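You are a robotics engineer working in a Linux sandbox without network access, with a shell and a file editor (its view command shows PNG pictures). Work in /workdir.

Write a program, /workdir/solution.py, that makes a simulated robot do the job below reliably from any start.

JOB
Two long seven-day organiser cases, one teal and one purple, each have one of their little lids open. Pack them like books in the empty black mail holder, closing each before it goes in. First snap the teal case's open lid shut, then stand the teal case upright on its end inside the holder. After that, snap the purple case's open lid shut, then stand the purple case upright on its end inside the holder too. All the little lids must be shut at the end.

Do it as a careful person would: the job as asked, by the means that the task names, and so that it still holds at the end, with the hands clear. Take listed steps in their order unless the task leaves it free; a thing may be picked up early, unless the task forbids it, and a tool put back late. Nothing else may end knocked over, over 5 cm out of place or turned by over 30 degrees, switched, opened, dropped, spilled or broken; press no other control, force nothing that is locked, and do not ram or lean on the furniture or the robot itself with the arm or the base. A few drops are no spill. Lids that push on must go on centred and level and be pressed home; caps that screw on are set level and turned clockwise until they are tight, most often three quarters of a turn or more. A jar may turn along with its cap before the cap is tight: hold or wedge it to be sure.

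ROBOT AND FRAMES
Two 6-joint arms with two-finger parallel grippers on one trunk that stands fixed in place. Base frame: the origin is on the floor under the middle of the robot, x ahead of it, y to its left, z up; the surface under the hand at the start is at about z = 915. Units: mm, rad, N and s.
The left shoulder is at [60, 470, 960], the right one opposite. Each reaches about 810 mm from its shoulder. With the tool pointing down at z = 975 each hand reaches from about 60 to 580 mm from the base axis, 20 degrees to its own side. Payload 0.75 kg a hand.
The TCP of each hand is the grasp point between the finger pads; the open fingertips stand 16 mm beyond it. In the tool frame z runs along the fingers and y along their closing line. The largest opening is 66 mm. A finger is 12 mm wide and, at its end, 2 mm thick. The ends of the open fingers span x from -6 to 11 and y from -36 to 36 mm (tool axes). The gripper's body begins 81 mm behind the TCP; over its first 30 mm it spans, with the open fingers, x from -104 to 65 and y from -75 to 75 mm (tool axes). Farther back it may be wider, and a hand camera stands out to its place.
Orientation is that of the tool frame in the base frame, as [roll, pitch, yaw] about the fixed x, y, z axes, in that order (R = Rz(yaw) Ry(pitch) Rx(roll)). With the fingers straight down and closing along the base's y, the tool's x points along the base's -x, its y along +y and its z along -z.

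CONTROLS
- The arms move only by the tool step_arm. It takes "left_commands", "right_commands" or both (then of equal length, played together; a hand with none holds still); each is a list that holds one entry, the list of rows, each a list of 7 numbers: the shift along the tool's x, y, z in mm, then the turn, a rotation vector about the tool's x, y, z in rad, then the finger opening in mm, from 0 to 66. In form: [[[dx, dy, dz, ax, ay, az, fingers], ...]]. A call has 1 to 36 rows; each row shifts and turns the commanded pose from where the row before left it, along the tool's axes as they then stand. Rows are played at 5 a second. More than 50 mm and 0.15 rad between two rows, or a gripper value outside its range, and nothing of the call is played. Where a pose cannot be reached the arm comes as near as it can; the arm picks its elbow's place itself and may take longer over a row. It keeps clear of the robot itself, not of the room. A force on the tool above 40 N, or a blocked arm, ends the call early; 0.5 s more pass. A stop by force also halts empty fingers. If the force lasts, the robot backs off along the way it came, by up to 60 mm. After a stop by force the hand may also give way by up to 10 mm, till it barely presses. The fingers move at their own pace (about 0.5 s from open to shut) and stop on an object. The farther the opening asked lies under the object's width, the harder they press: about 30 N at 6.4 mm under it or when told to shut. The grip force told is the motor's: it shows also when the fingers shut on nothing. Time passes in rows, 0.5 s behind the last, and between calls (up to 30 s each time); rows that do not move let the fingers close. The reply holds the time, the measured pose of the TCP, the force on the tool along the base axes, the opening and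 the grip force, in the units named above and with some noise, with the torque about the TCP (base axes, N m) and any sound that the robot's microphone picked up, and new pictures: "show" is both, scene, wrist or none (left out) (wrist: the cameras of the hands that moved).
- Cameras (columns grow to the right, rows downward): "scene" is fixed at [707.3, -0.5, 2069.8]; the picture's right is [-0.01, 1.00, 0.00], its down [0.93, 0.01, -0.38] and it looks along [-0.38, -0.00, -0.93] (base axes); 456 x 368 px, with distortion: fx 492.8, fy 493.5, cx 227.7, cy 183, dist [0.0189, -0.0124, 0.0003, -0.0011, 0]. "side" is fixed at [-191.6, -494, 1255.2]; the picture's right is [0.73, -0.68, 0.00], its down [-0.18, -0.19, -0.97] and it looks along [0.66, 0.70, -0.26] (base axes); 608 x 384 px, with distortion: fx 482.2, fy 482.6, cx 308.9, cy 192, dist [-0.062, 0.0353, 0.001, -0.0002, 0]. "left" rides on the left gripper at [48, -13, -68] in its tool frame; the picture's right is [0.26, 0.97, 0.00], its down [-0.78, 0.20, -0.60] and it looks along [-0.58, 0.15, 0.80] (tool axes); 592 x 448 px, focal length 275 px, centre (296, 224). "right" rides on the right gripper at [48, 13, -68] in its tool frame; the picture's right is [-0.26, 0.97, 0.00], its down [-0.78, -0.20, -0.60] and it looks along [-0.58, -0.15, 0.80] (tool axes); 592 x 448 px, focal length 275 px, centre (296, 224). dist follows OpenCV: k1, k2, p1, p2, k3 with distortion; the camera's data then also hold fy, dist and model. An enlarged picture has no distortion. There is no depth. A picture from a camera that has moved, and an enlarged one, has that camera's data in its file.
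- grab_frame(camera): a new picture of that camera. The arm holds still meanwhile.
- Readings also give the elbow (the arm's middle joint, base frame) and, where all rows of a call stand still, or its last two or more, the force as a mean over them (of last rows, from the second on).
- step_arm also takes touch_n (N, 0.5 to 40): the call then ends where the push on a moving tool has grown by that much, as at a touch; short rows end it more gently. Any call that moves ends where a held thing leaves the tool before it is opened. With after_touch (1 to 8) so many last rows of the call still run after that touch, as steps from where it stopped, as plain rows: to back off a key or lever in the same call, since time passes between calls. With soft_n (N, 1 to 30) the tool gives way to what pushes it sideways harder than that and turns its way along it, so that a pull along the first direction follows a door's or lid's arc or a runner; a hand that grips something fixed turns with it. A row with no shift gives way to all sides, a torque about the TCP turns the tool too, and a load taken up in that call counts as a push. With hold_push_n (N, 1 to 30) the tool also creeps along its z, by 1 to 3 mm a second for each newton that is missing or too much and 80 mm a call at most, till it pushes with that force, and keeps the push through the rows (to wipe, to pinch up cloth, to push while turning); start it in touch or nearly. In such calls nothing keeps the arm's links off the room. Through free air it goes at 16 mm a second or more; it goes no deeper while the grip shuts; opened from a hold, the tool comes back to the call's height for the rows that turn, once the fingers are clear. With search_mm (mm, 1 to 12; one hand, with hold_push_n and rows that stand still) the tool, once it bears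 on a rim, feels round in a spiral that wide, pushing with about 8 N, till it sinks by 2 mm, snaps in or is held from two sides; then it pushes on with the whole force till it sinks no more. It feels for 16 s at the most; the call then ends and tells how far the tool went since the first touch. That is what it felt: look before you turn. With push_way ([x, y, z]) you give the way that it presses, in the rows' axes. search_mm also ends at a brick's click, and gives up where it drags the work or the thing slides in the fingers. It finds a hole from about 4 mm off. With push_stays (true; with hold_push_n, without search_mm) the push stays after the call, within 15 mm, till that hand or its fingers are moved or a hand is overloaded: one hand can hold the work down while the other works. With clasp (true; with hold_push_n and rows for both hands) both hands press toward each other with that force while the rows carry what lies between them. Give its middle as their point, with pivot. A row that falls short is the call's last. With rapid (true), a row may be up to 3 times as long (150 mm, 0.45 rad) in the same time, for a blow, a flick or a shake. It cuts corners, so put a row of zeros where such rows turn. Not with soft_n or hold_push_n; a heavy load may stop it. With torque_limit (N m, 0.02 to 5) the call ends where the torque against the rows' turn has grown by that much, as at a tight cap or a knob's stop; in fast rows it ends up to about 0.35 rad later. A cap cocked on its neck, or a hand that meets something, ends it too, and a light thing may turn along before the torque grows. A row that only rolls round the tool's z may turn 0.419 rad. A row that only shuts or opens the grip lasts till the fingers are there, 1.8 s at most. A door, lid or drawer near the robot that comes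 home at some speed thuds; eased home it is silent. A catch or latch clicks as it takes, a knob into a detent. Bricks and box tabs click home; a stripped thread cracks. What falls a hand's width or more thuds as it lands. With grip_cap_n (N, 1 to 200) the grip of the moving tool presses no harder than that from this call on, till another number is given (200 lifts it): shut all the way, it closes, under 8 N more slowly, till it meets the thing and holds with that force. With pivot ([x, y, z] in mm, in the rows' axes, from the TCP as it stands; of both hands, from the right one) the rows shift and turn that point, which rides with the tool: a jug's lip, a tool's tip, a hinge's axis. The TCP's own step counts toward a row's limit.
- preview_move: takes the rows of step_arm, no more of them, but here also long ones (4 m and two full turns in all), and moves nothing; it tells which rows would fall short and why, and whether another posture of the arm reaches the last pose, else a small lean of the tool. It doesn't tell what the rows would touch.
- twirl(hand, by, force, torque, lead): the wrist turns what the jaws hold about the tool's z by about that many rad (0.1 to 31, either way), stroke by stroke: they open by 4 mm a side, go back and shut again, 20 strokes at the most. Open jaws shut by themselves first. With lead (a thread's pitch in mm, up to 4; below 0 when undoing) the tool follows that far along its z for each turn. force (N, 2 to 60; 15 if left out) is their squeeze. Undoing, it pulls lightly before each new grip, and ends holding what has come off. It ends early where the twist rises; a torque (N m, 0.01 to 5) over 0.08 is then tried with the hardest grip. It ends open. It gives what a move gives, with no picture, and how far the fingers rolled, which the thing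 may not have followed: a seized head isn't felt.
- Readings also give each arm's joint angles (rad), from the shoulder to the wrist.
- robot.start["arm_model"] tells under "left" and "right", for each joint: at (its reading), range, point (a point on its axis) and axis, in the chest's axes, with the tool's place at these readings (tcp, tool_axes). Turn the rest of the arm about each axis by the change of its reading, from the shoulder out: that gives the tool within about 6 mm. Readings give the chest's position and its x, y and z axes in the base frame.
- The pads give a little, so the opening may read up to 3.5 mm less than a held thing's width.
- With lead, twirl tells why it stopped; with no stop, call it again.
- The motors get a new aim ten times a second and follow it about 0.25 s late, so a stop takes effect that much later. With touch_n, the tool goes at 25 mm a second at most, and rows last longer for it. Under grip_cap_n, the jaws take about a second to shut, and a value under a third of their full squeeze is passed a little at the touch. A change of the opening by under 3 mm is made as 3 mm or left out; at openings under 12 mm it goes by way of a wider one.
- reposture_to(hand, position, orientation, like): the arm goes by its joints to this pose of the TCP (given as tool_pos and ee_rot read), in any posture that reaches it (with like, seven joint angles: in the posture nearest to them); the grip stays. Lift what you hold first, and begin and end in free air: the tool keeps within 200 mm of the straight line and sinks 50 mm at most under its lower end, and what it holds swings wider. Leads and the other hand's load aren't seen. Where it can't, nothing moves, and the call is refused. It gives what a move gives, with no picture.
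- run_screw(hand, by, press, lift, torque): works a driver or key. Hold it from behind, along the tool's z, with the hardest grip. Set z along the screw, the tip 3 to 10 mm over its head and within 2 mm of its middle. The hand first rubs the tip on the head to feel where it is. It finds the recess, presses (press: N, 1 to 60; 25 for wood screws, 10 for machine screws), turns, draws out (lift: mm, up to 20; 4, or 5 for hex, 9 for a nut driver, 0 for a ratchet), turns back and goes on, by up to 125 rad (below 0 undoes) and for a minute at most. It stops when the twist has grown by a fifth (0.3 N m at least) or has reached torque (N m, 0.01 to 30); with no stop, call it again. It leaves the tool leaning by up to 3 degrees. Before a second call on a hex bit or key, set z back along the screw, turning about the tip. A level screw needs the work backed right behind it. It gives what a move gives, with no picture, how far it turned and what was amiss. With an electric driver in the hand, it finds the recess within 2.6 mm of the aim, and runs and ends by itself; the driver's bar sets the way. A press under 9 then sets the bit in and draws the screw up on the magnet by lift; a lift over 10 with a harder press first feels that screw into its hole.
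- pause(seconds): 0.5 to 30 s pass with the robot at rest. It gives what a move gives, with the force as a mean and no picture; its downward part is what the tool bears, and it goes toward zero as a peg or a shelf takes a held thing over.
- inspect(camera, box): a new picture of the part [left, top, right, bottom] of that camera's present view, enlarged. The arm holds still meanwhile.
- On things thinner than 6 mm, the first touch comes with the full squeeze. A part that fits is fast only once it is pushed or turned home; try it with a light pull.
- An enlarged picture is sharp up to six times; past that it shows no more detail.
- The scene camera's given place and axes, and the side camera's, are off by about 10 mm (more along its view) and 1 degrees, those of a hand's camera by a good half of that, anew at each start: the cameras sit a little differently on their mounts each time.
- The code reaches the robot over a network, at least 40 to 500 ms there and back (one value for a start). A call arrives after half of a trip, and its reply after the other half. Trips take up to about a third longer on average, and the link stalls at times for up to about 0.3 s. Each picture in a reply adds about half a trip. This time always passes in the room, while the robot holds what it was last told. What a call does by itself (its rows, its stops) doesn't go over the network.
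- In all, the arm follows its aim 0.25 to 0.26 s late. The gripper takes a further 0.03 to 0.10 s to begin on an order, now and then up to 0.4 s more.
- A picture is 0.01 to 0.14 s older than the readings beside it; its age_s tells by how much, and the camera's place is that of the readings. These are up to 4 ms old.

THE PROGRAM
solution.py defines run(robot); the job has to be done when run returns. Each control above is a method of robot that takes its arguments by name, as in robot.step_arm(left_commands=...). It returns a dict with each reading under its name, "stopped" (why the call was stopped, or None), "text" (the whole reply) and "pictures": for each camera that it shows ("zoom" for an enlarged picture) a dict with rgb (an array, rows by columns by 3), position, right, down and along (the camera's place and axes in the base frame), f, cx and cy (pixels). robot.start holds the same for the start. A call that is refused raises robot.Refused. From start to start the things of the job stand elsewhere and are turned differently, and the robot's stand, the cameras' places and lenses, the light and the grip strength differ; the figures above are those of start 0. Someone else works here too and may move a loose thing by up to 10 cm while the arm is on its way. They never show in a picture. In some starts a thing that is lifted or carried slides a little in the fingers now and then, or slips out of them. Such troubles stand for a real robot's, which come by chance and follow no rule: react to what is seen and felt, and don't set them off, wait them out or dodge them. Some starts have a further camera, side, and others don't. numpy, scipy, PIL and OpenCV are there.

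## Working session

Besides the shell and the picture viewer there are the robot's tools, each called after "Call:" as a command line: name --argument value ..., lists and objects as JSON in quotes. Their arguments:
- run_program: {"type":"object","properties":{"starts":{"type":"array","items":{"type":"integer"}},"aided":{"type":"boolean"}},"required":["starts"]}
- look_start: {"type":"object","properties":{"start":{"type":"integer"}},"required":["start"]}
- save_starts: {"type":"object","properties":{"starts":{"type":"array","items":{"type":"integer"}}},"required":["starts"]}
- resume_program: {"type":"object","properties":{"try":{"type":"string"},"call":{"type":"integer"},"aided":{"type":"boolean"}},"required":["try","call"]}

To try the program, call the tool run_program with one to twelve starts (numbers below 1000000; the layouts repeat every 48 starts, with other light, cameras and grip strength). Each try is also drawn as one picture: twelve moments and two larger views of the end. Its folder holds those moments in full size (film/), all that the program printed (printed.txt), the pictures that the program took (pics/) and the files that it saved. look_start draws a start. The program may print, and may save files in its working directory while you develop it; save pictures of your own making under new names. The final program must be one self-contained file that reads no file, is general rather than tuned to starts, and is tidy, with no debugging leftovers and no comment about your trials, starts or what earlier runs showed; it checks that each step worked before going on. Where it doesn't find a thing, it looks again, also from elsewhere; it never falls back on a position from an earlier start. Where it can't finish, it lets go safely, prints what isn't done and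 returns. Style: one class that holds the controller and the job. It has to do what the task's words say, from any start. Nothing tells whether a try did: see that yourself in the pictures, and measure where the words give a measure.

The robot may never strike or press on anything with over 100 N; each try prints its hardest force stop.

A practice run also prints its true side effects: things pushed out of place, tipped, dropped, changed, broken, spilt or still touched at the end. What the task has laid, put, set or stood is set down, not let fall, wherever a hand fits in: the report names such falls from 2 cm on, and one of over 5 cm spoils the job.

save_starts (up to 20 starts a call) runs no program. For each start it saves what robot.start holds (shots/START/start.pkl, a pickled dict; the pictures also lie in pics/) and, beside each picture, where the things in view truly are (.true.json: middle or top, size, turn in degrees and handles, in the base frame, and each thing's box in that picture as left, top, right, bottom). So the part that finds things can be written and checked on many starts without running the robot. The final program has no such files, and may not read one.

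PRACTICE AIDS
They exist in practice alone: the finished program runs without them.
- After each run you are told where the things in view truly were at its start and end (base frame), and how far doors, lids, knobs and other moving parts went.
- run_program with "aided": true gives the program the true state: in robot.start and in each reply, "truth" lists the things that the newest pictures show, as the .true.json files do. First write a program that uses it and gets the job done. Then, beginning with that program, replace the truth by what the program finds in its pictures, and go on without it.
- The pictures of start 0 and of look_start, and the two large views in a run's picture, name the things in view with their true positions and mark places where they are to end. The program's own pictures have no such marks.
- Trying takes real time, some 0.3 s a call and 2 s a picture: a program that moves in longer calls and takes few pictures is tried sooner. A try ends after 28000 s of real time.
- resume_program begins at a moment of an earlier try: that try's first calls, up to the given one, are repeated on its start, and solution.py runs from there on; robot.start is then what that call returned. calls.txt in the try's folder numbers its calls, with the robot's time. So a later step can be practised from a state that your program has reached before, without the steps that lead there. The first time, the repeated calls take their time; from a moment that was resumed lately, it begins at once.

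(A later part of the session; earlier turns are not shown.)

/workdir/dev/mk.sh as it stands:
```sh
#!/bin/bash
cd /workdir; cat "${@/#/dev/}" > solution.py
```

```bash
cd /workdir; ls; wc -l src/*.py dev/*.py; cat src/mk.sh; cat src/geometry.py
```

```text
dev
pics
runs
shots
solution.py
src
start0
   264 src/geometry.py
   442 src/job.py
   311 src/planning.py
   374 src/vision.py
    59 dev/col.py
    31 dev/dbg.py
    20 dev/exp1.py
    26 dev/exp2.py
    41 dev/exp3.py
    31 dev/f1.py
    30 dev/f2.py
    30 dev/f3.py
    44 dev/harness.py
    51 dev/harness2.py
    37 dev/kin.py
    12 dev/layouts.py
    16 dev/mont.py
    32 dev/p1.py
    20 dev/p2.py
    23 dev/p3.py
    15 dev/p4.py
    33 dev/rect.py
    15 dev/summ.py
    16 dev/summ2.py
    16 dev/t10.py
    13 dev/t11.py
    19 dev/t12.py
    13 dev/t13.py
    11 dev/t2.py
     8 dev/t3.py
    15 dev/t4.py
    35 dev/t5.py
     6 dev/t6.py
    40 dev/t7.py
    20 dev/t8.py
    15 dev/t9.py
     6 dev/t_kin.py
    89 dev/trace.py
    11 dev/truth.py
    32 dev/v1.py
    39 dev/v2.py
    13 dev/v3.py
    19 dev/v4.py
    15 dev/v5.py
   217 dev/vis.py
  2625 total
#!/bin/bash
# mk.sh [trace]
cd /workdir; cat src/geometry.py src/vision.py src/planning.py src/job.py > solution.py
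for x in "$@"; do cat dev/$x.py >> solution.py; done
python -c "compile(open('solution.py').read(),'s','exec')"
"""Shut the open lid of the teal and of the purple pill case and stand both in the mail holder.

Lengths are in mm, angles in rad, poses are 4x4 matrices in the robot's base frame.
A case's frame has x along it (Sunday to Saturday), y towards the hinges and z up from its underside.
The holder's frame has x along it, y towards its back plate and z up from the counter.
"""
from itertools import product
from types import SimpleNamespace as Record

import cv2
import numpy as np
from scipy.sparse.csgraph import dijkstra
from scipy.spatial.transform import Rotation

DEG = np.pi / 180
COUNTER_Z = 915.0
COLOURS = ("teal", "purple")


# ---------------------------------------------------------------- poses and boxes

def turn(axis, angle):
    """Rotation matrices about the x, y or z axis (0, 1, 2)."""
    angle = np.asarray(angle, float)
    i, j = (axis + 1) % 3, (axis + 2) % 3
    R = np.zeros(angle.shape + (3, 3))
    R[..., axis, axis] = 1
    R[..., i, i] = R[..., j, j] = np.cos(angle)
    R[..., j, i] = np.sin(angle)
    R[..., i, j] = -np.sin(angle)
    return R


def pose(R=np.eye(3), p=(0, 0, 0)):
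    R, p = np.asarray(R, float), np.asarray(p, float)
    T = np.zeros(np.broadcast_shapes(R.shape[:-2], p.shape[:-1]) + (4, 4))
    T[..., :3, :3], T[..., :3, 3], T[..., 3, 3] = R, p, 1
    return T


def shift(x=0, y=0, z=0):
    return pose(p=np.stack(np.broadcast_arrays(x, y, z), -1))


def inv(T):
    R = T[..., :3, :3].swapaxes(-1, -2)
    return pose(R, -(R @ T[..., :3, 3:])[..., 0])


def apply(T, X):
    X = np.asarray(X, float)
    origin = T[..., :3, 3] if X.ndim == 1 else T[..., None, :3, 3]
    return X @ T[..., :3, :3].swapaxes(-1, -2) + origin


def twist(A, B):
    """The shift and the turn, along the base axes, that lead from pose A to pose B."""
    return np.r_[B[:3, 3] - A[:3, 3], Rotation.from_matrix(B[:3, :3] @ A[:3, :3].T).as_rotvec()]


def nudge(T, d):
    return pose(Rotation.from_rotvec(d[..., 3:]).as_matrix() @ T[:3, :3], T[:3, 3] + d[..., :3])


def size_of(d):
    """A twist's size in mm; its turn counts as at the end of a case."""
    return max(np.linalg.norm(d[:3]), 120 * np.linalg.norm(d[3:]))


def grid(*axes):
    """All combinations of the given values, as one array for each axis."""
    return [a.ravel() for a in np.meshgrid(*axes, indexing="ij")]


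def box(lo, hi, T=np.eye(4)):
    """A box as (pose of its middle, half sizes)."""
    lo, hi = np.array(lo, float), np.array(hi, float)
    return T @ pose(p=(lo + hi) / 2), (hi - lo) / 2


def moved(T, boxes):
    return [(T @ B, half) for B, half in boxes]


def gaps(P, radius, boxes):
    """The least distance between the boxes and each set of balls (P: ..., balls, 3)."""
    X = np.ascontiguousarray(np.moveaxis(P, -1, 0), np.float32)
    flat = X.reshape(3, -1)
    best = np.full(flat.shape[1], np.inf, np.float32)
    for T, half in boxes:
        B = inv(T).astype(np.float32)
        d = np.abs(B[:3, :3] @ flat + B[:3, 3:]) - half.astype(np.float32)[:, None]
        depth = np.minimum(np.maximum(np.maximum(d[0], d[1]), d[2]), 0)
        d = np.square(np.maximum(d, 0))
        best = np.minimum(best, np.sqrt(d[0] + d[1] + d[2]) + depth)
    return (best.reshape(P.shape[:-1]) - radius).min(-1)


# ---------------------------------------------------------------- the things of the job

CASE_END, LID_PITCH, LIDS = 119.0, 34.0, 7
AJAR = 4.5 * DEG     # a lid that rests on its catch
CASE_SECTION = np.array([(22, 0), (22, 28), (-25, 39), (-30, 39), (-30, 26), (-22, 0)], float)
CASE_POINTS = np.array([(x, y, z) for x in np.linspace(-CASE_END, CASE_END, 17) for y, z in CASE_SECTION])
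HOLDER_END, HOLDER_SIDE, WALL, RIM, PLATE, FLOOR = 100.0, 40.0, 3.0, 110.0, 250.0, 4.0


def title(name):
    return "the holder" if name == "holder" else f"the {name} case"


def rest_of(T):
    """What is left of a pose on the counter without its place and heading."""
    return pose(turn(2, -np.arctan2(T[1, 0], T[0, 0])) @ T[:3, :3], (0, 0, T[2, 3] - COUNTER_Z))


def lid_frame(i, angle=0.0):
    """Origin on the hinge of lid i; the lid extends along -y."""
    return pose(turn(0, -angle), (LID_PITCH * (i - 3), 22, 27))


def case_boxes(lids):
    """The body, then each lid and its tab; lids maps the open lids to their angles."""
    boxes = [box((-CASE_END, -22, 0), (CASE_END, 22, 26))]
    for i in range(LIDS):
        F = lid_frame(i, lids.get(i, 0.0))
        boxes += [box((-16.4, -52, -1), (16.4, 0, 1), F), box((-7, -51.8, 1), (7, -46.8, 12), F)]
    return boxes


def case_solid(T, lids=()):
    """A case's rough shape, as an obstacle."""
    boxes = [box((-CASE_END, -30, 0), (CASE_END, 22, 28)), box((-109, -30, 28), (109, -25, 39))]
    return moved(T, boxes + [box((-17, -52, -1), (17, 0, 12), lid_frame(i, lids[i])) for i in lids])


def holder_solid(T=np.eye(4)):
    """The pocket, taken as filled, and the back plate."""
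    x, y = HOLDER_END, HOLDER_SIDE
    return [box((-x, -y, 0), (x, y - WALL, RIM), T), box((-x, y - WALL, 0), (x, y, PLATE), T)]


def holder_walls(T, thick=WALL):
    x, y = HOLDER_END - WALL, HOLDER_SIDE - WALL
    return [box((-x - thick, -y - thick, 0), (x + thick, -y, RIM), T),
            box((-x - thick, -y, 0), (-x, y, RIM), T), box((x, -y, 0), (x + thick, y, RIM), T),
            box((-HOLDER_END, y, 0), (HOLDER_END, y + thick, PLATE), T)]


# The workplace, in the frame of the holder where it is first seen, at the counter's corner.
COUNTER_FROM, COUNTER_TO = (-112, -700), (378, 33)
KEEP_OUT = [box((378, -700, -400), (900, 120, 900)),     # the fridge
            box((-25, -900, 425), (400, -330, 900)),     # the wall cabinet
            box((0, -700, 0), (380, -340, 150)),         # tubes and bottles
            box((235, -450, 0), (380, -235, 190))]       # tall jars
ROBOT_STAND = [box((-400, -700, 700), (210, 700, 865)), box((-190, -40, 860), (-110, 40, 2000))]
UNSEEN = [box((-900, -900, 700), (300, -600, 2000)), box((-900, 720, 700), (300, 900, 2000)),
          box((-900, -900, 700), (-300, 900, 2000))]     # beside and behind the robot


def on_counter(P, margins=(0, 0, 0, 0)):
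    """Whether points (x, y) of the workplace lie over the counter, so far inside its edges."""
    return (P > np.add(COUNTER_FROM, margins[:2])).all(-1) & (P < np.subtract(COUNTER_TO, margins[2:])).all(-1)


# ---------------------------------------------------------------- the arms

SHOULDER = {"left": np.array([60.0, 470, 960]), "right": np.array([60.0, -470, 960])}
MIRROR = {"left": np.array([-1.0, 1, 1, -1, 1, -1]), "right": np.ones(6)}
UPPER, CRANK, FORE, HAND = 300.0, 60.0, 300.0, 199.7
JOINT_MIN = np.array([-3.054, -1.815, 0.5, -3.054, 0.2, -3.054])   # clear of the stretched elbow and wrist
JOINT_MAX = np.array([3.054, 1.222, 2.9, 3.054, 2.199, 3.054])
WIDE_OPEN = 66.0
FINGERTIP = shift(3, 0, 18)


def forward(side, q):
    """The tool's pose and the corners of the arm (shoulder, crank, elbow, wrist) for joint angles q."""
    a = np.moveaxis(np.asarray(q) * MIRROR[side], -1, 0)
    waist = turn(2, a[0])
    upper, fore = waist @ turn(1, a[1]), waist @ turn(1, a[1] + a[2])
    crank = SHOULDER[side] + UPPER * upper[..., 2]
    elbow = crank + CRANK * upper[..., 0]
    wrist = elbow + FORE * fore[..., 2]
    R = fore @ turn(2, a[3]) @ turn(1, a[4]) @ turn(2, a[5])
    return pose(R, wrist + HAND * R[..., 2]), (SHOULDER[side], crank, elbow, wrist)


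def inverse(side, T):
    """Joint angles for tool poses, with the elbow up and the wrist bent forward; nan if out of reach."""
    upper, crank = np.hypot(UPPER, CRANK), np.arctan2(CRANK, UPPER)
    w = T[..., :3, 3] - HAND * T[..., :3, 2] - SHOULDER[side]
    d = np.linalg.norm(w, axis=-1)
    d = np.where((d > 60) & (d < upper + FORE), d, np.nan)
    waist = np.arctan2(w[..., 1], w[..., 0])
    lift = np.arccos(w[..., 2] / d) - np.arccos((upper ** 2 + d ** 2 - FORE ** 2) / (2 * upper * d)) - crank
    bend = np.pi - np.arccos((upper ** 2 + FORE ** 2 - d ** 2) / (2 * upper * FORE)) + crank
    M = (turn(2, waist) @ turn(1, lift + bend)).swapaxes(-1, -2) @ T[..., :3, :3]
    wrist = (np.arctan2(M[..., 1, 2], M[..., 0, 2]), np.arccos(np.clip(M[..., 2, 2], -1, 1)),
             np.arctan2(M[..., 2, 1], -M[..., 2, 0]))
    return np.stack([waist, lift, bend, *wrist], -1) * MIRROR[side]


def leeway(q):
    """How far joint angles stay inside their ranges."""
    return np.nan_to_num(np.minimum(q - JOINT_MIN, JOINT_MAX - q).min(-1), nan=-1)


def finger_balls(opening):
    """Both fingers as balls (x, y, z, radius) in the tool frame."""
    balls = []
    for z in (16, 10, 4, -3, -11, -20, -30, -42, -55, -68):
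        x0, x1 = np.interp(z, (-75, -52, 18), (-22, -27, -3)), np.interp(z, (-75, -45, 18), (26, 33, 9))
        y0, y1 = np.interp(z, (-55, 18), (6, 0)), np.interp(z, (-45, 18), (28, 2.5))
        r = max(2, (y1 - y0) / 2)
        for x, s in product(np.linspace(x0 + 0.8 * r, x1 - 0.8 * r, 3), (-1, 1)):
            balls.append((x, s * (opening + y0 + y1) / 2, z, r))
    return np.array(balls)


def palm_balls(side):
    """The gripper's rail, camera, motor, bracket and wrist as balls in the tool frame."""
    lens = 13 if side == "right" else -13
    balls = [(x, y, -87, 15) for x in (-11, 15) for y in np.linspace(-66, 66, 7)]
    balls += [(52 + x, lens + y, -78, 11) for x in (-4, 4) for y in (-4, 4)] + [(40, lens, -87, 14)]
    balls += [(x, 0, -117, 25) for x in (-20, -2)]
    balls += [(x, y, z, 17) for x, z in ((-55, -118), (-77, -120), (-100, -112)) for y in (-11, 11)]
    return np.array(balls + [(0, 0, z, 33) for z in (-150, -175, -200)], float)


def link_balls(corners):
    """The centres and radii of balls along the upper arm and the forearm."""
    shoulder, crank, elbow, wrist = (c[..., None, :] for c in corners)
    t = np.linspace(0, 1, 13)[:, None]
    centres = np.concatenate([shoulder + t[2::2] * (crank - shoulder), elbow + t * (wrist - elbow)], -2)
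    return centres, np.r_[np.full(6, 33.0), np.interp(t[:, 0], (0, 0.25, 0.55, 0.75), (38, 24, 24, 31))]


def arm_balls(side, q, opening, skew):
    """The centres and radii of balls that fill the arm and its hand, for joint angles q."""
    T, corners = forward(side, q)
    hand = np.vstack([finger_balls(opening), palm_balls(side)])
    links, radii = link_balls(corners)
    return np.concatenate([apply(T @ skew, hand[:, :3]), links], -2), np.r_[hand[:, 3], radii]


def arm_solid(side, q):
    """An arm's rough shape, as an obstacle."""
    T, (shoulder, crank, elbow, wrist) = forward(side, q)
    boxes = [box((-115, -80, -230), (65, 80, 20), T), box(shoulder - (100, 100, 100), shoulder + (100, 100, 40))]
    for a, b in ((shoulder, crank), (elbow, wrist)):
        R = Rotation.align_vectors(b - a, (0, 0, 1))[0].as_matrix()
        boxes.append(box((-40, -40, -40), (40, 40, 340), pose(R, a)))
    return boxes


def gaps_to_own_arm(P, radius, corners):
    """The least distance between balls at the hand and the arm's base, upper arm and forearm."""
    shoulder, crank, elbow, wrist = (c[..., None, :] for c in corners)
    least = np.linalg.norm(P - shoulder + (0, 0, 40), axis=-1) - 110
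    for a, b, r in ((shoulder, crank, 35), (elbow, wrist, 28)):
        t = np.clip(((P - a) * (b - a)).sum(-1, keepdims=True) / 300 ** 2, 0, 1)
        least = np.minimum(least, np.linalg.norm(P - a - t * (b - a), axis=-1) - r)
    return (least - radius).min(-1)
```

```bash
cd /workdir; cat src/vision.py
```

```text
# ---------------------------------------------------------------- pictures

def make_view(picture):
    """A picture, undistorted and white-balanced, with its camera's matrix K and given pose T."""
    K = np.array([[picture["f"], 0, picture["cx"] - 0.5],
                  [0, picture.get("fy", picture["f"]), picture["cy"] - 0.5], [0, 0, 1]])
    rgb = np.ascontiguousarray(picture["rgb"])
    if picture.get("dist") is not None:
        rgb = cv2.undistort(rgb, K, np.array(picture["dist"], float))
    im = cv2.GaussianBlur(rgb.astype(np.float32), (0, 0), 0.7)
    some = im[::3, ::3].reshape(-1, 3)
    grey = some[(some.mean(1) > 70) & (some.max(1) < 250) & (np.ptp(some, axis=1) < 0.3 * some.mean(1))]
    if len(grey) > 100:
        grey = grey[grey.mean(1) >= np.median(grey.mean(1))]
        im /= np.median(grey / grey.mean(1, keepdims=True), 0)
    R = Rotation.from_matrix(np.c_[picture["right"], picture["down"], picture["along"]]).as_matrix()
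    return Record(T=pose(R, picture["position"]), K=K, im=im, size=np.array(im.shape[1::-1]))


def likeness(im, name):
    """How surely, from 0 to 1, pixels have the colour of the thing named."""
    r, g, b = np.moveaxis(im, -1, 0)
    y = (r + g + b) / 3 + 25
    if name == "teal":
        like = ((np.minimum(g, b + 0.05 * y) - r - np.maximum(0, b - g - 0.12 * y)) / y - 0.06) / 0.11
    elif name == "purple":
        like = np.minimum(np.minimum(r + 0.08 * y, b) - g - np.maximum(0, r - b), 4 * (r - g) + 0.1 * y) / y * 10 - 1
    else:
        like = np.log(150 / (np.maximum(np.maximum(r, g), b) + 4)) / 3.2
    return np.clip(like, 0, 1)


def project(view, X):
    return X[..., :2] / np.maximum(X[..., 2:], 1) * view.K.diagonal()[:2] + view.K[:2, 2]


def rays_through(view, u):
    return np.c_[(u - view.K[:2, 2]) / view.K.diagonal()[:2], np.ones(len(u))]


def sample(im, u):
    """An image's values at the places u (sets, points, 2); zero outside it."""
    parts = np.array_split(np.asarray(u, np.float32), len(u) // 30000 + 1)
    return np.concatenate([cv2.remap(im, part, None, cv2.INTER_LINEAR) for part in parts])


def cast(boxes, origin, rays):
    """For each ray, the first box that it hits (or -1), how far along the ray, and on which axis' face."""
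    which, far, axis = np.full(len(rays), -1), np.full(len(rays), np.inf), np.zeros(len(rays), int)
    for i, (T, half) in enumerate(boxes):
        o, d = (origin - T[:3, 3]) @ T[:3, :3], rays @ T[:3, :3]
        d[np.abs(d) < 1e-9] = 1e-9
        entries = (-np.sign(d) * half - o) / d
        entry = entries.max(1)
        hit = (entry < ((np.sign(d) * half - o) / d).min(1)) & (entry > 0) & (entry < far)
        which[hit], far[hit], axis[hit] = i, entry[hit], entries[hit].argmax(1)
    return which, far, axis


def depth_map(view, eye, centres, radii, boxes):
    """For a camera at 'eye', how near the given balls and boxes are at each pixel, or close beside it."""
    w, h = view.size // 4
    X, depth = apply(inv(eye), centres), np.full((h, w), 1e4, np.float32)
    for i in np.argsort(-X[:, 2]):
        if X[i, 2] > radii[i] + 12:
            u = np.clip(project(view, X[i]) / 4, -1e4, 1e4).round().astype(int).tolist()
            cv2.circle(depth, u, int(radii[i] * view.K[0, 0] / X[i, 2] / 4 + 0.7), X[i, 2], -1)
    rays = rays_through(view, np.c_[tuple(grid(np.arange(h), np.arange(w))[::-1])] * 4 + 1.5)
    depth = np.minimum(depth, cast(moved(inv(eye), boxes), np.zeros(3), rays)[1].reshape(h, w).astype(np.float32))
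    return cv2.resize(cv2.erode(depth, np.ones((3, 3))), view.size.tolist(), interpolation=cv2.INTER_NEAREST)


# ---------------------------------------------------------------- matching a thing's shape to a picture
# A sight is one thing in one picture: its name and open lids, the view, the depth of what may hide it,
# and the chains of frames that lead to the camera (eye) and to the thing. M is its pose before the camera.

def edge_points(boxes, step):
    """Points along the boxes' edges, with the edges' directions and the ways that point out of the box."""
    found = []
    for (T, half), k, s, t in product(boxes, range(3), (-1, 1), (-1, 1)):
        if half[k] >= 2:
            n = max(1, int(2 * half[k] / step))
            out = np.roll([0, s, t], k)
            X = out * half + np.outer((2 * np.arange(n) + 1) / n - 1, np.eye(3)[k] * half)
            found.append(np.c_[apply(T, X), np.tile(np.r_[T[:3, k], T[:3, :3] @ out], (n, 1))])
    return np.split(np.vstack(found), 3, 1)


def mouth_points(step):
    """Like edge_points, round the holder's mouth."""
    x, y = HOLDER_END - WALL, HOLDER_SIDE - WALL
    P, D, out = edge_points([box((-x, -y, RIM), (x, y, RIM))], step)
    return P[out[:, 2] > 0], D[out[:, 2] > 0], out[out[:, 2] > 0] * (1, 1, 0)


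def finger_points(opening):
    """Like edge_points, along the fingers' outline as their own camera sees it."""
    lines = [((18.2, 20.7, -30), (8.3, 0.2, 18), (0, 1, 0.3), np.linspace(0.25, 0.96, 20)),
             ((8.3, -0.2, 18), (-1.7, -0.3, 17.8), (0, -1, 1), np.linspace(0.25, 0.8, 6)),
             ((-1.7, -0.3, 17.8), (-17.8, 3.9, -30), (-1, -1, 0), np.linspace(0.04, 0.9, 20))]
    found = []
    for s, (a, b, out, shares) in product((-1, 1), lines if opening > 20 else lines[:1]):
        way = np.subtract(b, a)
        found += [np.array([a + t * way + (0, opening / 2, 0), way / np.linalg.norm(way), out]) * (1, s, 1)
                  for t in shares]
    return np.swapaxes(found, 0, 1)


def rough_fit(sight, M):
    """How well poses M fill a thing's outline with its colour and leave the surroundings free of it."""
    if sight.name == "holder":
        P, _, out = map(np.vstack, zip(edge_points(holder_solid(), 60), mouth_points(18)))
        margin, gain, least = 7, 4, 0.3
    elif sight.name == "fingers":
        P, _, out = finger_points(sight.opening)
        margin, gain, least = 1.2, 3, 0.05
    else:
        P, _, out = edge_points([box((-CASE_END, -26, 0), (CASE_END, 22, 28))], 22)
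        margin, gain, least = 7, 0.7, 0.45
    like, scores = likeness(sight.view.im, sight.name), []
    for part in np.array_split(M, len(M) // 5000 + 1):
        X = apply(part, P - margin * out)
        u = project(sight.view, X)
        inner, outer = sample(like, u), sample(like, project(sight.view, apply(part, P + margin * out)))
        score = np.clip(gain * (inner - outer), -1, 1) + 0.3 * inner + np.minimum(inner / least - 1, 0)
        scores.append((score * (sample(sight.depth, u) > np.maximum(X[..., 2], 1))).mean(1))
    return np.concatenate(scores)


def seen_edges(sight, M, boxes, P, D):
    """Of edge points P with directions D, those in sight: indices, pixels, normals, what lies on each side."""
    view, X, eye = sight.view, apply(M, P), inv(M)[:3, 3]
    u = project(view, X)
    along = project(view, X + D @ M[:3, :3].T) - u
    length = np.linalg.norm(along, axis=1)
    ok = (X[:, 2] > 15) & (u > 6).all(1) & (u < view.size - 7).all(1) & (length * X[:, 2] > 0.2 * view.K[0, 0])
    i = np.flatnonzero(ok & (sample(sight.depth, u[None])[0] > X[:, 2]))
    i = i[cast(boxes, eye, P[i] - eye)[1] > 1 - 1 / X[i, 2]]
    n = along[i] / length[i, None] @ [[0, 1], [-1, 0]]
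    return i, u[i], n, [cast(boxes, eye, rays_through(view, u[i] + s * n) @ M[:3, :3]) for s in (-1.5, 1.5)]


def profiles(view, u, n, reach):
    """The picture along the normals n through the pixels u."""
    steps, along = np.arange(-reach - 5, reach + 6)[:, None], n @ [[0, 1], [-1, 0]]
    places = [np.clip((u + k * along)[:, None] + steps * n[:, None], 0, view.size - 1) for k in (-1.5, 0, 1.5)]
    return sum(sample(view.im, place) for place in places) / 3


def ahead(A, *steps):
    """The mean of profiles A so many pixels farther along."""
    return sum(np.roll(A, -k, axis=1) for k in steps) / len(steps)


def best_steps(P, u, n, score, fine, least):
    """The match of edge points P: in each profile the best scoring place, refined on the peak of 'fine'."""
    reach, row = score.shape[1] // 2 - 5, np.arange(len(score))
    steps = np.arange(-reach - 5, reach + 6)
    k = (score * np.exp(-0.6 * (steps / reach) ** 2) * (np.abs(steps) <= reach)).argmax(1)
    value, k = score[row, k], np.clip(k, 2, len(steps) - 3)
    k += np.argmax([fine[row, k + j] for j in (-1, 0, 1)], 0) - 1
    a, b, c = (fine[row, k + j] for j in (-1, 0, 1))
    offset = steps[k] + np.clip(0.5 * (a - c) / np.minimum(a - 2 * b + c, -1e-6), -0.5, 0.5)
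    return Record(P=P, n=n, u=u + offset[:, None] * n, weight=np.clip(2 * value, 0, 1) * (value > least))


def match_case(sight, M, reach):
    """A case's outline and, once it is nearly in place, the lids' borders and the seams between them."""
    boxes, scale = case_boxes(sight.lids), sight.view.K[0, 0] / max(60, np.linalg.norm(M[:3, 3]))
    P, D, _ = edge_points(boxes, np.clip(6 / scale, 2.5, 6))
    seams = [(LID_PITCH * (i - 2.5), y, 27.8) for i in range(LIDS - 1) if not {i, i + 1} & set(sight.lids)
             for y in np.linspace(-27, 19, 12)]
    is_seam = np.r_[np.zeros(len(P), bool), np.ones(len(seams), bool)]
    P, D = np.vstack([P] + seams), np.vstack([D] + [(0, 1, 0)] * len(seams))
    i, u, n, (A, B) = seen_edges(sight, M, boxes, P, D)
    a, b = (np.where(which < 0, 0, 1 + which % 2) for which, _, _ in (A, B))    # nothing, body or tab, lid
    n[a < b] *= -1
    in_seam = (np.abs(P[i, 0] % LID_PITCH - 17) < 1.5) & (np.abs(P[i, 0]) < 110) & (P[i, 2] < 29) & (D[i, 1] > 0.9)
    outline = ~in_seam & (a * b == 0) & (a + b > 0)
    border = ~in_seam & (a * b == 2) & (np.where(a < b, B[2], A[2]) == 2)
    keep = outline | (reach <= 8) & (is_seam[i] | border)
    if keep.sum() < 8:
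        return None
    i, u, n, outline = i[keep], u[keep], n[keep], outline[keep, None]
    I, seam = profiles(sight.view, u, n, reach), is_seam[i, None]
    C, Y = likeness(I, sight.name), np.log(I.mean(2) + 15)
    slope = np.linalg.norm(ahead(I, 1) - ahead(I, -1), axis=2)
    inner, outer, w = ahead(C, -2, -3), ahead(C, 2, 3), int(np.clip(round(1.3 * scale + 0.5), 2, 4))
    edge = np.maximum(inner - outer, 0) * np.minimum(1, 0.4 + slope / 60) * (1 + slope / 400)
    fall = 2 * np.maximum(ahead(Y, -1) - ahead(Y, 1), 0) * inner * outer
    dip = 3 * np.maximum(np.minimum(ahead(Y, w), ahead(Y, -w)) - Y, 0) * ahead(C, w) * ahead(C, -w)
    score = np.where(outline, edge, np.where(seam, dip, fall))
    return best_steps(P[i], u, n, score, np.where(seam, -Y, slope), 0.2)


def match_dark(sight, M, reach):
    """The outline of the black fingers, or that of the black holder and of its mouth, which is darker still."""
    if sight.name == "fingers":
        boxes, (P, D, out) = [], finger_points(sight.opening)
        count = len(P)
    else:
        boxes, step = holder_solid(), np.clip(6 * np.linalg.norm(M[:3, 3]) / sight.view.K[0, 0], 3, 8)
        P, D, out = map(np.vstack, zip(mouth_points(step), edge_points(boxes, step)))
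        count = len(mouth_points(step)[0])
    i, u, n, (A, B) = seen_edges(sight, M, boxes, P, D)
    outward = ((project(sight.view, apply(M, P[i] + out[i])) - u) * n).sum(1) > 0
    n[np.where(i < count, ~outward, A[0] < 0)] *= -1
    keep = (i < count) != ((A[0] < 0) != (B[0] < 0))
    if keep.sum() < 8:
        return None
    G = profiles(sight.view, u[keep], n[keep], reach).max(2)
    Y, dark = np.log(G + 10), np.clip((120 - np.minimum(ahead(G, -2), ahead(G, -3))) / 40, 0, 1)
    rise = np.maximum(ahead(Y, 1, 2) - ahead(Y, -1, -2), 0) * dark
    return best_steps(P[i][keep], u[keep], n[keep], rise, ahead(G, 1) - ahead(G, -1), 0.18)


def match(sight, M, reach):
    return (match_case if sight.name in COLOURS else match_dark)(sight, M, reach)


def misses(view, M, found):
    """How many pixels the edges found lie beside those of the thing at M."""
    return ((found.u - project(view, apply(M, found.P))) * found.n).sum(1)


def agreement(sight, M):
    """How many edge points of a thing at M are seen in their place, and how many were looked for."""
    found = match(sight, M, 4)
    if found is None:
        return np.zeros(2)
    return np.array([((np.abs(misses(sight.view, M, found)) < 1.6) & (found.weight > 0)).sum(), len(found.P)])


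# ---------------------------------------------------------------- the belief about where everything is
# It holds the poses of the fixed cameras, of each real hand against its reading, of each hand's lens
# and of the things, with the covariance of all their errors.

FRAMES = ("scene", "side", "left", "right", "left lens", "right lens", "holder") + COLOURS
BLOCK = {name: slice(6 * i, 6 * i + 6) for i, name in enumerate(FRAMES)}
ON_COUNTER = np.array([1, 1, 0.03, 0.01, 0.01, 0.4])


def loosen(belief, name, spread):
    """Add to the doubt about a frame's shifts (mm) and turns (degrees) along its parent's axes."""
    belief.cov[BLOCK[name], BLOCK[name]] += np.diag((np.asarray(spread) * np.repeat([1, DEG], 3)) ** 2)


def assume(belief, name, T, spread):
    belief.pose[name] = T
    belief.cov[BLOCK[name]] = belief.cov[:, BLOCK[name]] = 0
    loosen(belief, name, spread)


def chained(belief, chain):
    """The pose at the end of a chain of given poses and named frames."""
    T = np.eye(4)
    for link in chain:
        T = T @ (belief.pose[link] if isinstance(link, str) else link)
    return T


def relation(belief, sight):
    """A thing's pose before the camera, and how that follows the errors of the frames."""
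    to_camera = inv(chained(belief, sight.eye))
    M, J = to_camera @ chained(belief, sight.thing), np.zeros((6, len(belief.cov)))
    for chain, sign in ((sight.thing, 1), (sight.eye, -1)):
        for k, link in enumerate(chain):
            if isinstance(link, str):
                parent = to_camera @ chained(belief, chain[:k])
                R, lever = parent[:3, :3], M[:3, 3] - (parent @ belief.pose[link])[:3, 3]
                J[:, BLOCK[link]] += sign * np.block([[R, np.cross(R.T, lever).T], [0 * R, R]])
    return M, J


def rough_pose(belief, sight):
    """The pose before the camera, among those that the belief allows, that fits the picture best."""
    M, J = relation(belief, sight)
    root, best = np.linalg.cholesky(J @ belief.cov @ J.T + 1e-9 * np.eye(6)), np.zeros(6)
    for scale in (1.3, 0.6, 0.3, 0.15):
        draws = best + scale * np.vstack([np.zeros(6), np.random.default_rng(int(100 * scale)).normal(size=(500, 6))])
        best = draws[(rough_fit(sight, nudge(M, draws @ root.T)) - 0.002 * (draws ** 2).sum(1)).argmax()]
    return nudge(M, root @ best)


def adjusted(belief, sights, reaches=(14, 8, 5, 3)):
    """The belief that fits both the old one and the sights; its surprise tells how far it had to move."""
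    new, prior = Record(pose=dict(belief.pose)), np.linalg.inv(belief.cov)
    new.cov, offset = belief.cov, np.zeros(len(prior))
    rough = [sight for sight in sights if sight.name != "holder"]
    for reach in [None] * bool(rough) + list(reaches):
        if reach is None:
            matches = [(sight, match(sight, rough_pose(new, sight), 14)) for sight in rough]
        else:
            matches = [(sight, match(sight, relation(new, sight)[0], reach)) for sight in sights]
        for width in (40, 15, 6, 3) if reach is None else np.maximum(reach / np.array([2, 3, 4]), 0.9):
            A, b = prior.copy(), -prior @ offset
            for sight, found in matches:
                if found is not None:
                    M, J = relation(new, sight)
                    X, r = apply(M, found.P), misses(sight.view, M, found)
                    g = found.n * sight.view.K.diagonal()[:2] / X[:, 2:]
                    g = np.c_[g, -(g * X[:, :2]).sum(1) / X[:, 2]]
                    J = np.c_[g, np.cross(X - M[:3, 3], g)] @ J
                    weight = found.weight / (1 + (r / width) ** 2) ** 2 / (2 * min(width, 2)) ** 2
                    A, b = A + J.T @ (J * weight[:, None]), b + J.T @ (r * weight)
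            offset = offset + np.linalg.solve(A, b)
            new.pose = {name: nudge(belief.pose[name], offset[BLOCK[name]]) for name in FRAMES}
    new.cov, new.surprise = np.linalg.inv(A), np.sqrt(offset @ prior @ offset)
    return new


def likely_places(belief, sights, rests, around, reach, count, possible=None):
    """The distinct poses on the counter, in any of the ways to rest, at which a thing fits the sights best."""
    eyes = [chained(belief, sight.eye) for sight in sights]

    def score(T):
        return sum(rough_fit(sight, inv(eye) @ T) for sight, eye in zip(sights, eyes))

    steps = np.arange(-reach, reach + 1, 14)
    x, y = grid(around[0] + steps, around[1] + steps)
    spots, likes = np.c_[x, y, 0 * x + COUNTER_Z], np.zeros(len(x))
    for sight, eye in zip(sights, eyes):
        X = apply(inv(eye), spots + (0, 0, RIM if sight.name == "holder" else 20))
        like, u = cv2.dilate(likeness(sight.view.im, sight.name), np.ones((9, 9))), project(sight.view, X)[None]
        likes += np.where(sample(sight.depth, u) > X[:, 2], sample(like, u), 0.5)[0] / len(sights)
    spots = spots[np.argsort(-likes)[:np.clip((likes > 0.45).sum(), 20, 900)]]
    spot, yaw, rest = grid(np.arange(len(spots)), np.arange(0, 360, 10) * DEG, np.arange(len(rests)))
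    T = pose(turn(2, yaw), spots[spot]) @ np.array(rests)[rest]
    T = T[possible(T)] if possible else T
    scores, places, draws = score(T), [], np.random.default_rng(0).normal(size=(300, 6)) * (1, 1, 0, 0, 0, 0.5 * DEG)
    for _ in range(count):
        best = T[scores.argmax()]
        alike = np.einsum("nij,ij->n", T[:, :3, :3], best[:3, :3]) > 2.7
        scores[alike & (np.linalg.norm(T[:, :3, 3] - best[:3, 3], axis=1) < 45)] = -np.inf
        for scale in (7, 3):
            near = nudge(best, scale * draws)
            best = near[score(near).argmax()]
        places.append(best)
    return sorted(places, key=lambda T: -score(T[None])[0])


def support(belief, sights):
    """The edge points seen in their place, less those that are missing."""
    seen, sought = sum(agreement(sight, relation(belief, sight)[0]) for sight in sights)
    return 2 * seen - sought


def with_lids(sights, lids):
    return [Record(**{**vars(sight), "lids": lids}) for sight in sights]


def read_lids(belief, sights, angles=(70,)):
    """The open lids of a case, with their angles, as they fit the sights best."""
    lids, score = {}, support(belief, with_lids(sights, {}))
    while True:
        options = [{**lids, i: angle * DEG} for i in range(LIDS) if i not in lids for angle in angles]
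        scores = [support(belief, with_lids(sights, option)) for option in options]
        if max(scores, default=-np.inf) < score + 20:
            return lids
        lids, score = options[int(np.argmax(scores))], max(scores)


def identify(belief, sights, places, spread):
    """Of the places where a thing may be, the one best borne out: its support, the new belief, the open lids."""
    name, results = sights[0].name, []
    for T in places:
        guess = Record(pose=dict(belief.pose), cov=belief.cov.copy())
        assume(guess, name, T, spread)
        fitted = adjusted(guess, with_lids(sights, {}))
        lids = read_lids(fitted, sights) if name in COLOURS else {}
        results.append((support(fitted, with_lids(sights, lids)), fitted, lids))
    return max(results, key=lambda result: result[0])
```

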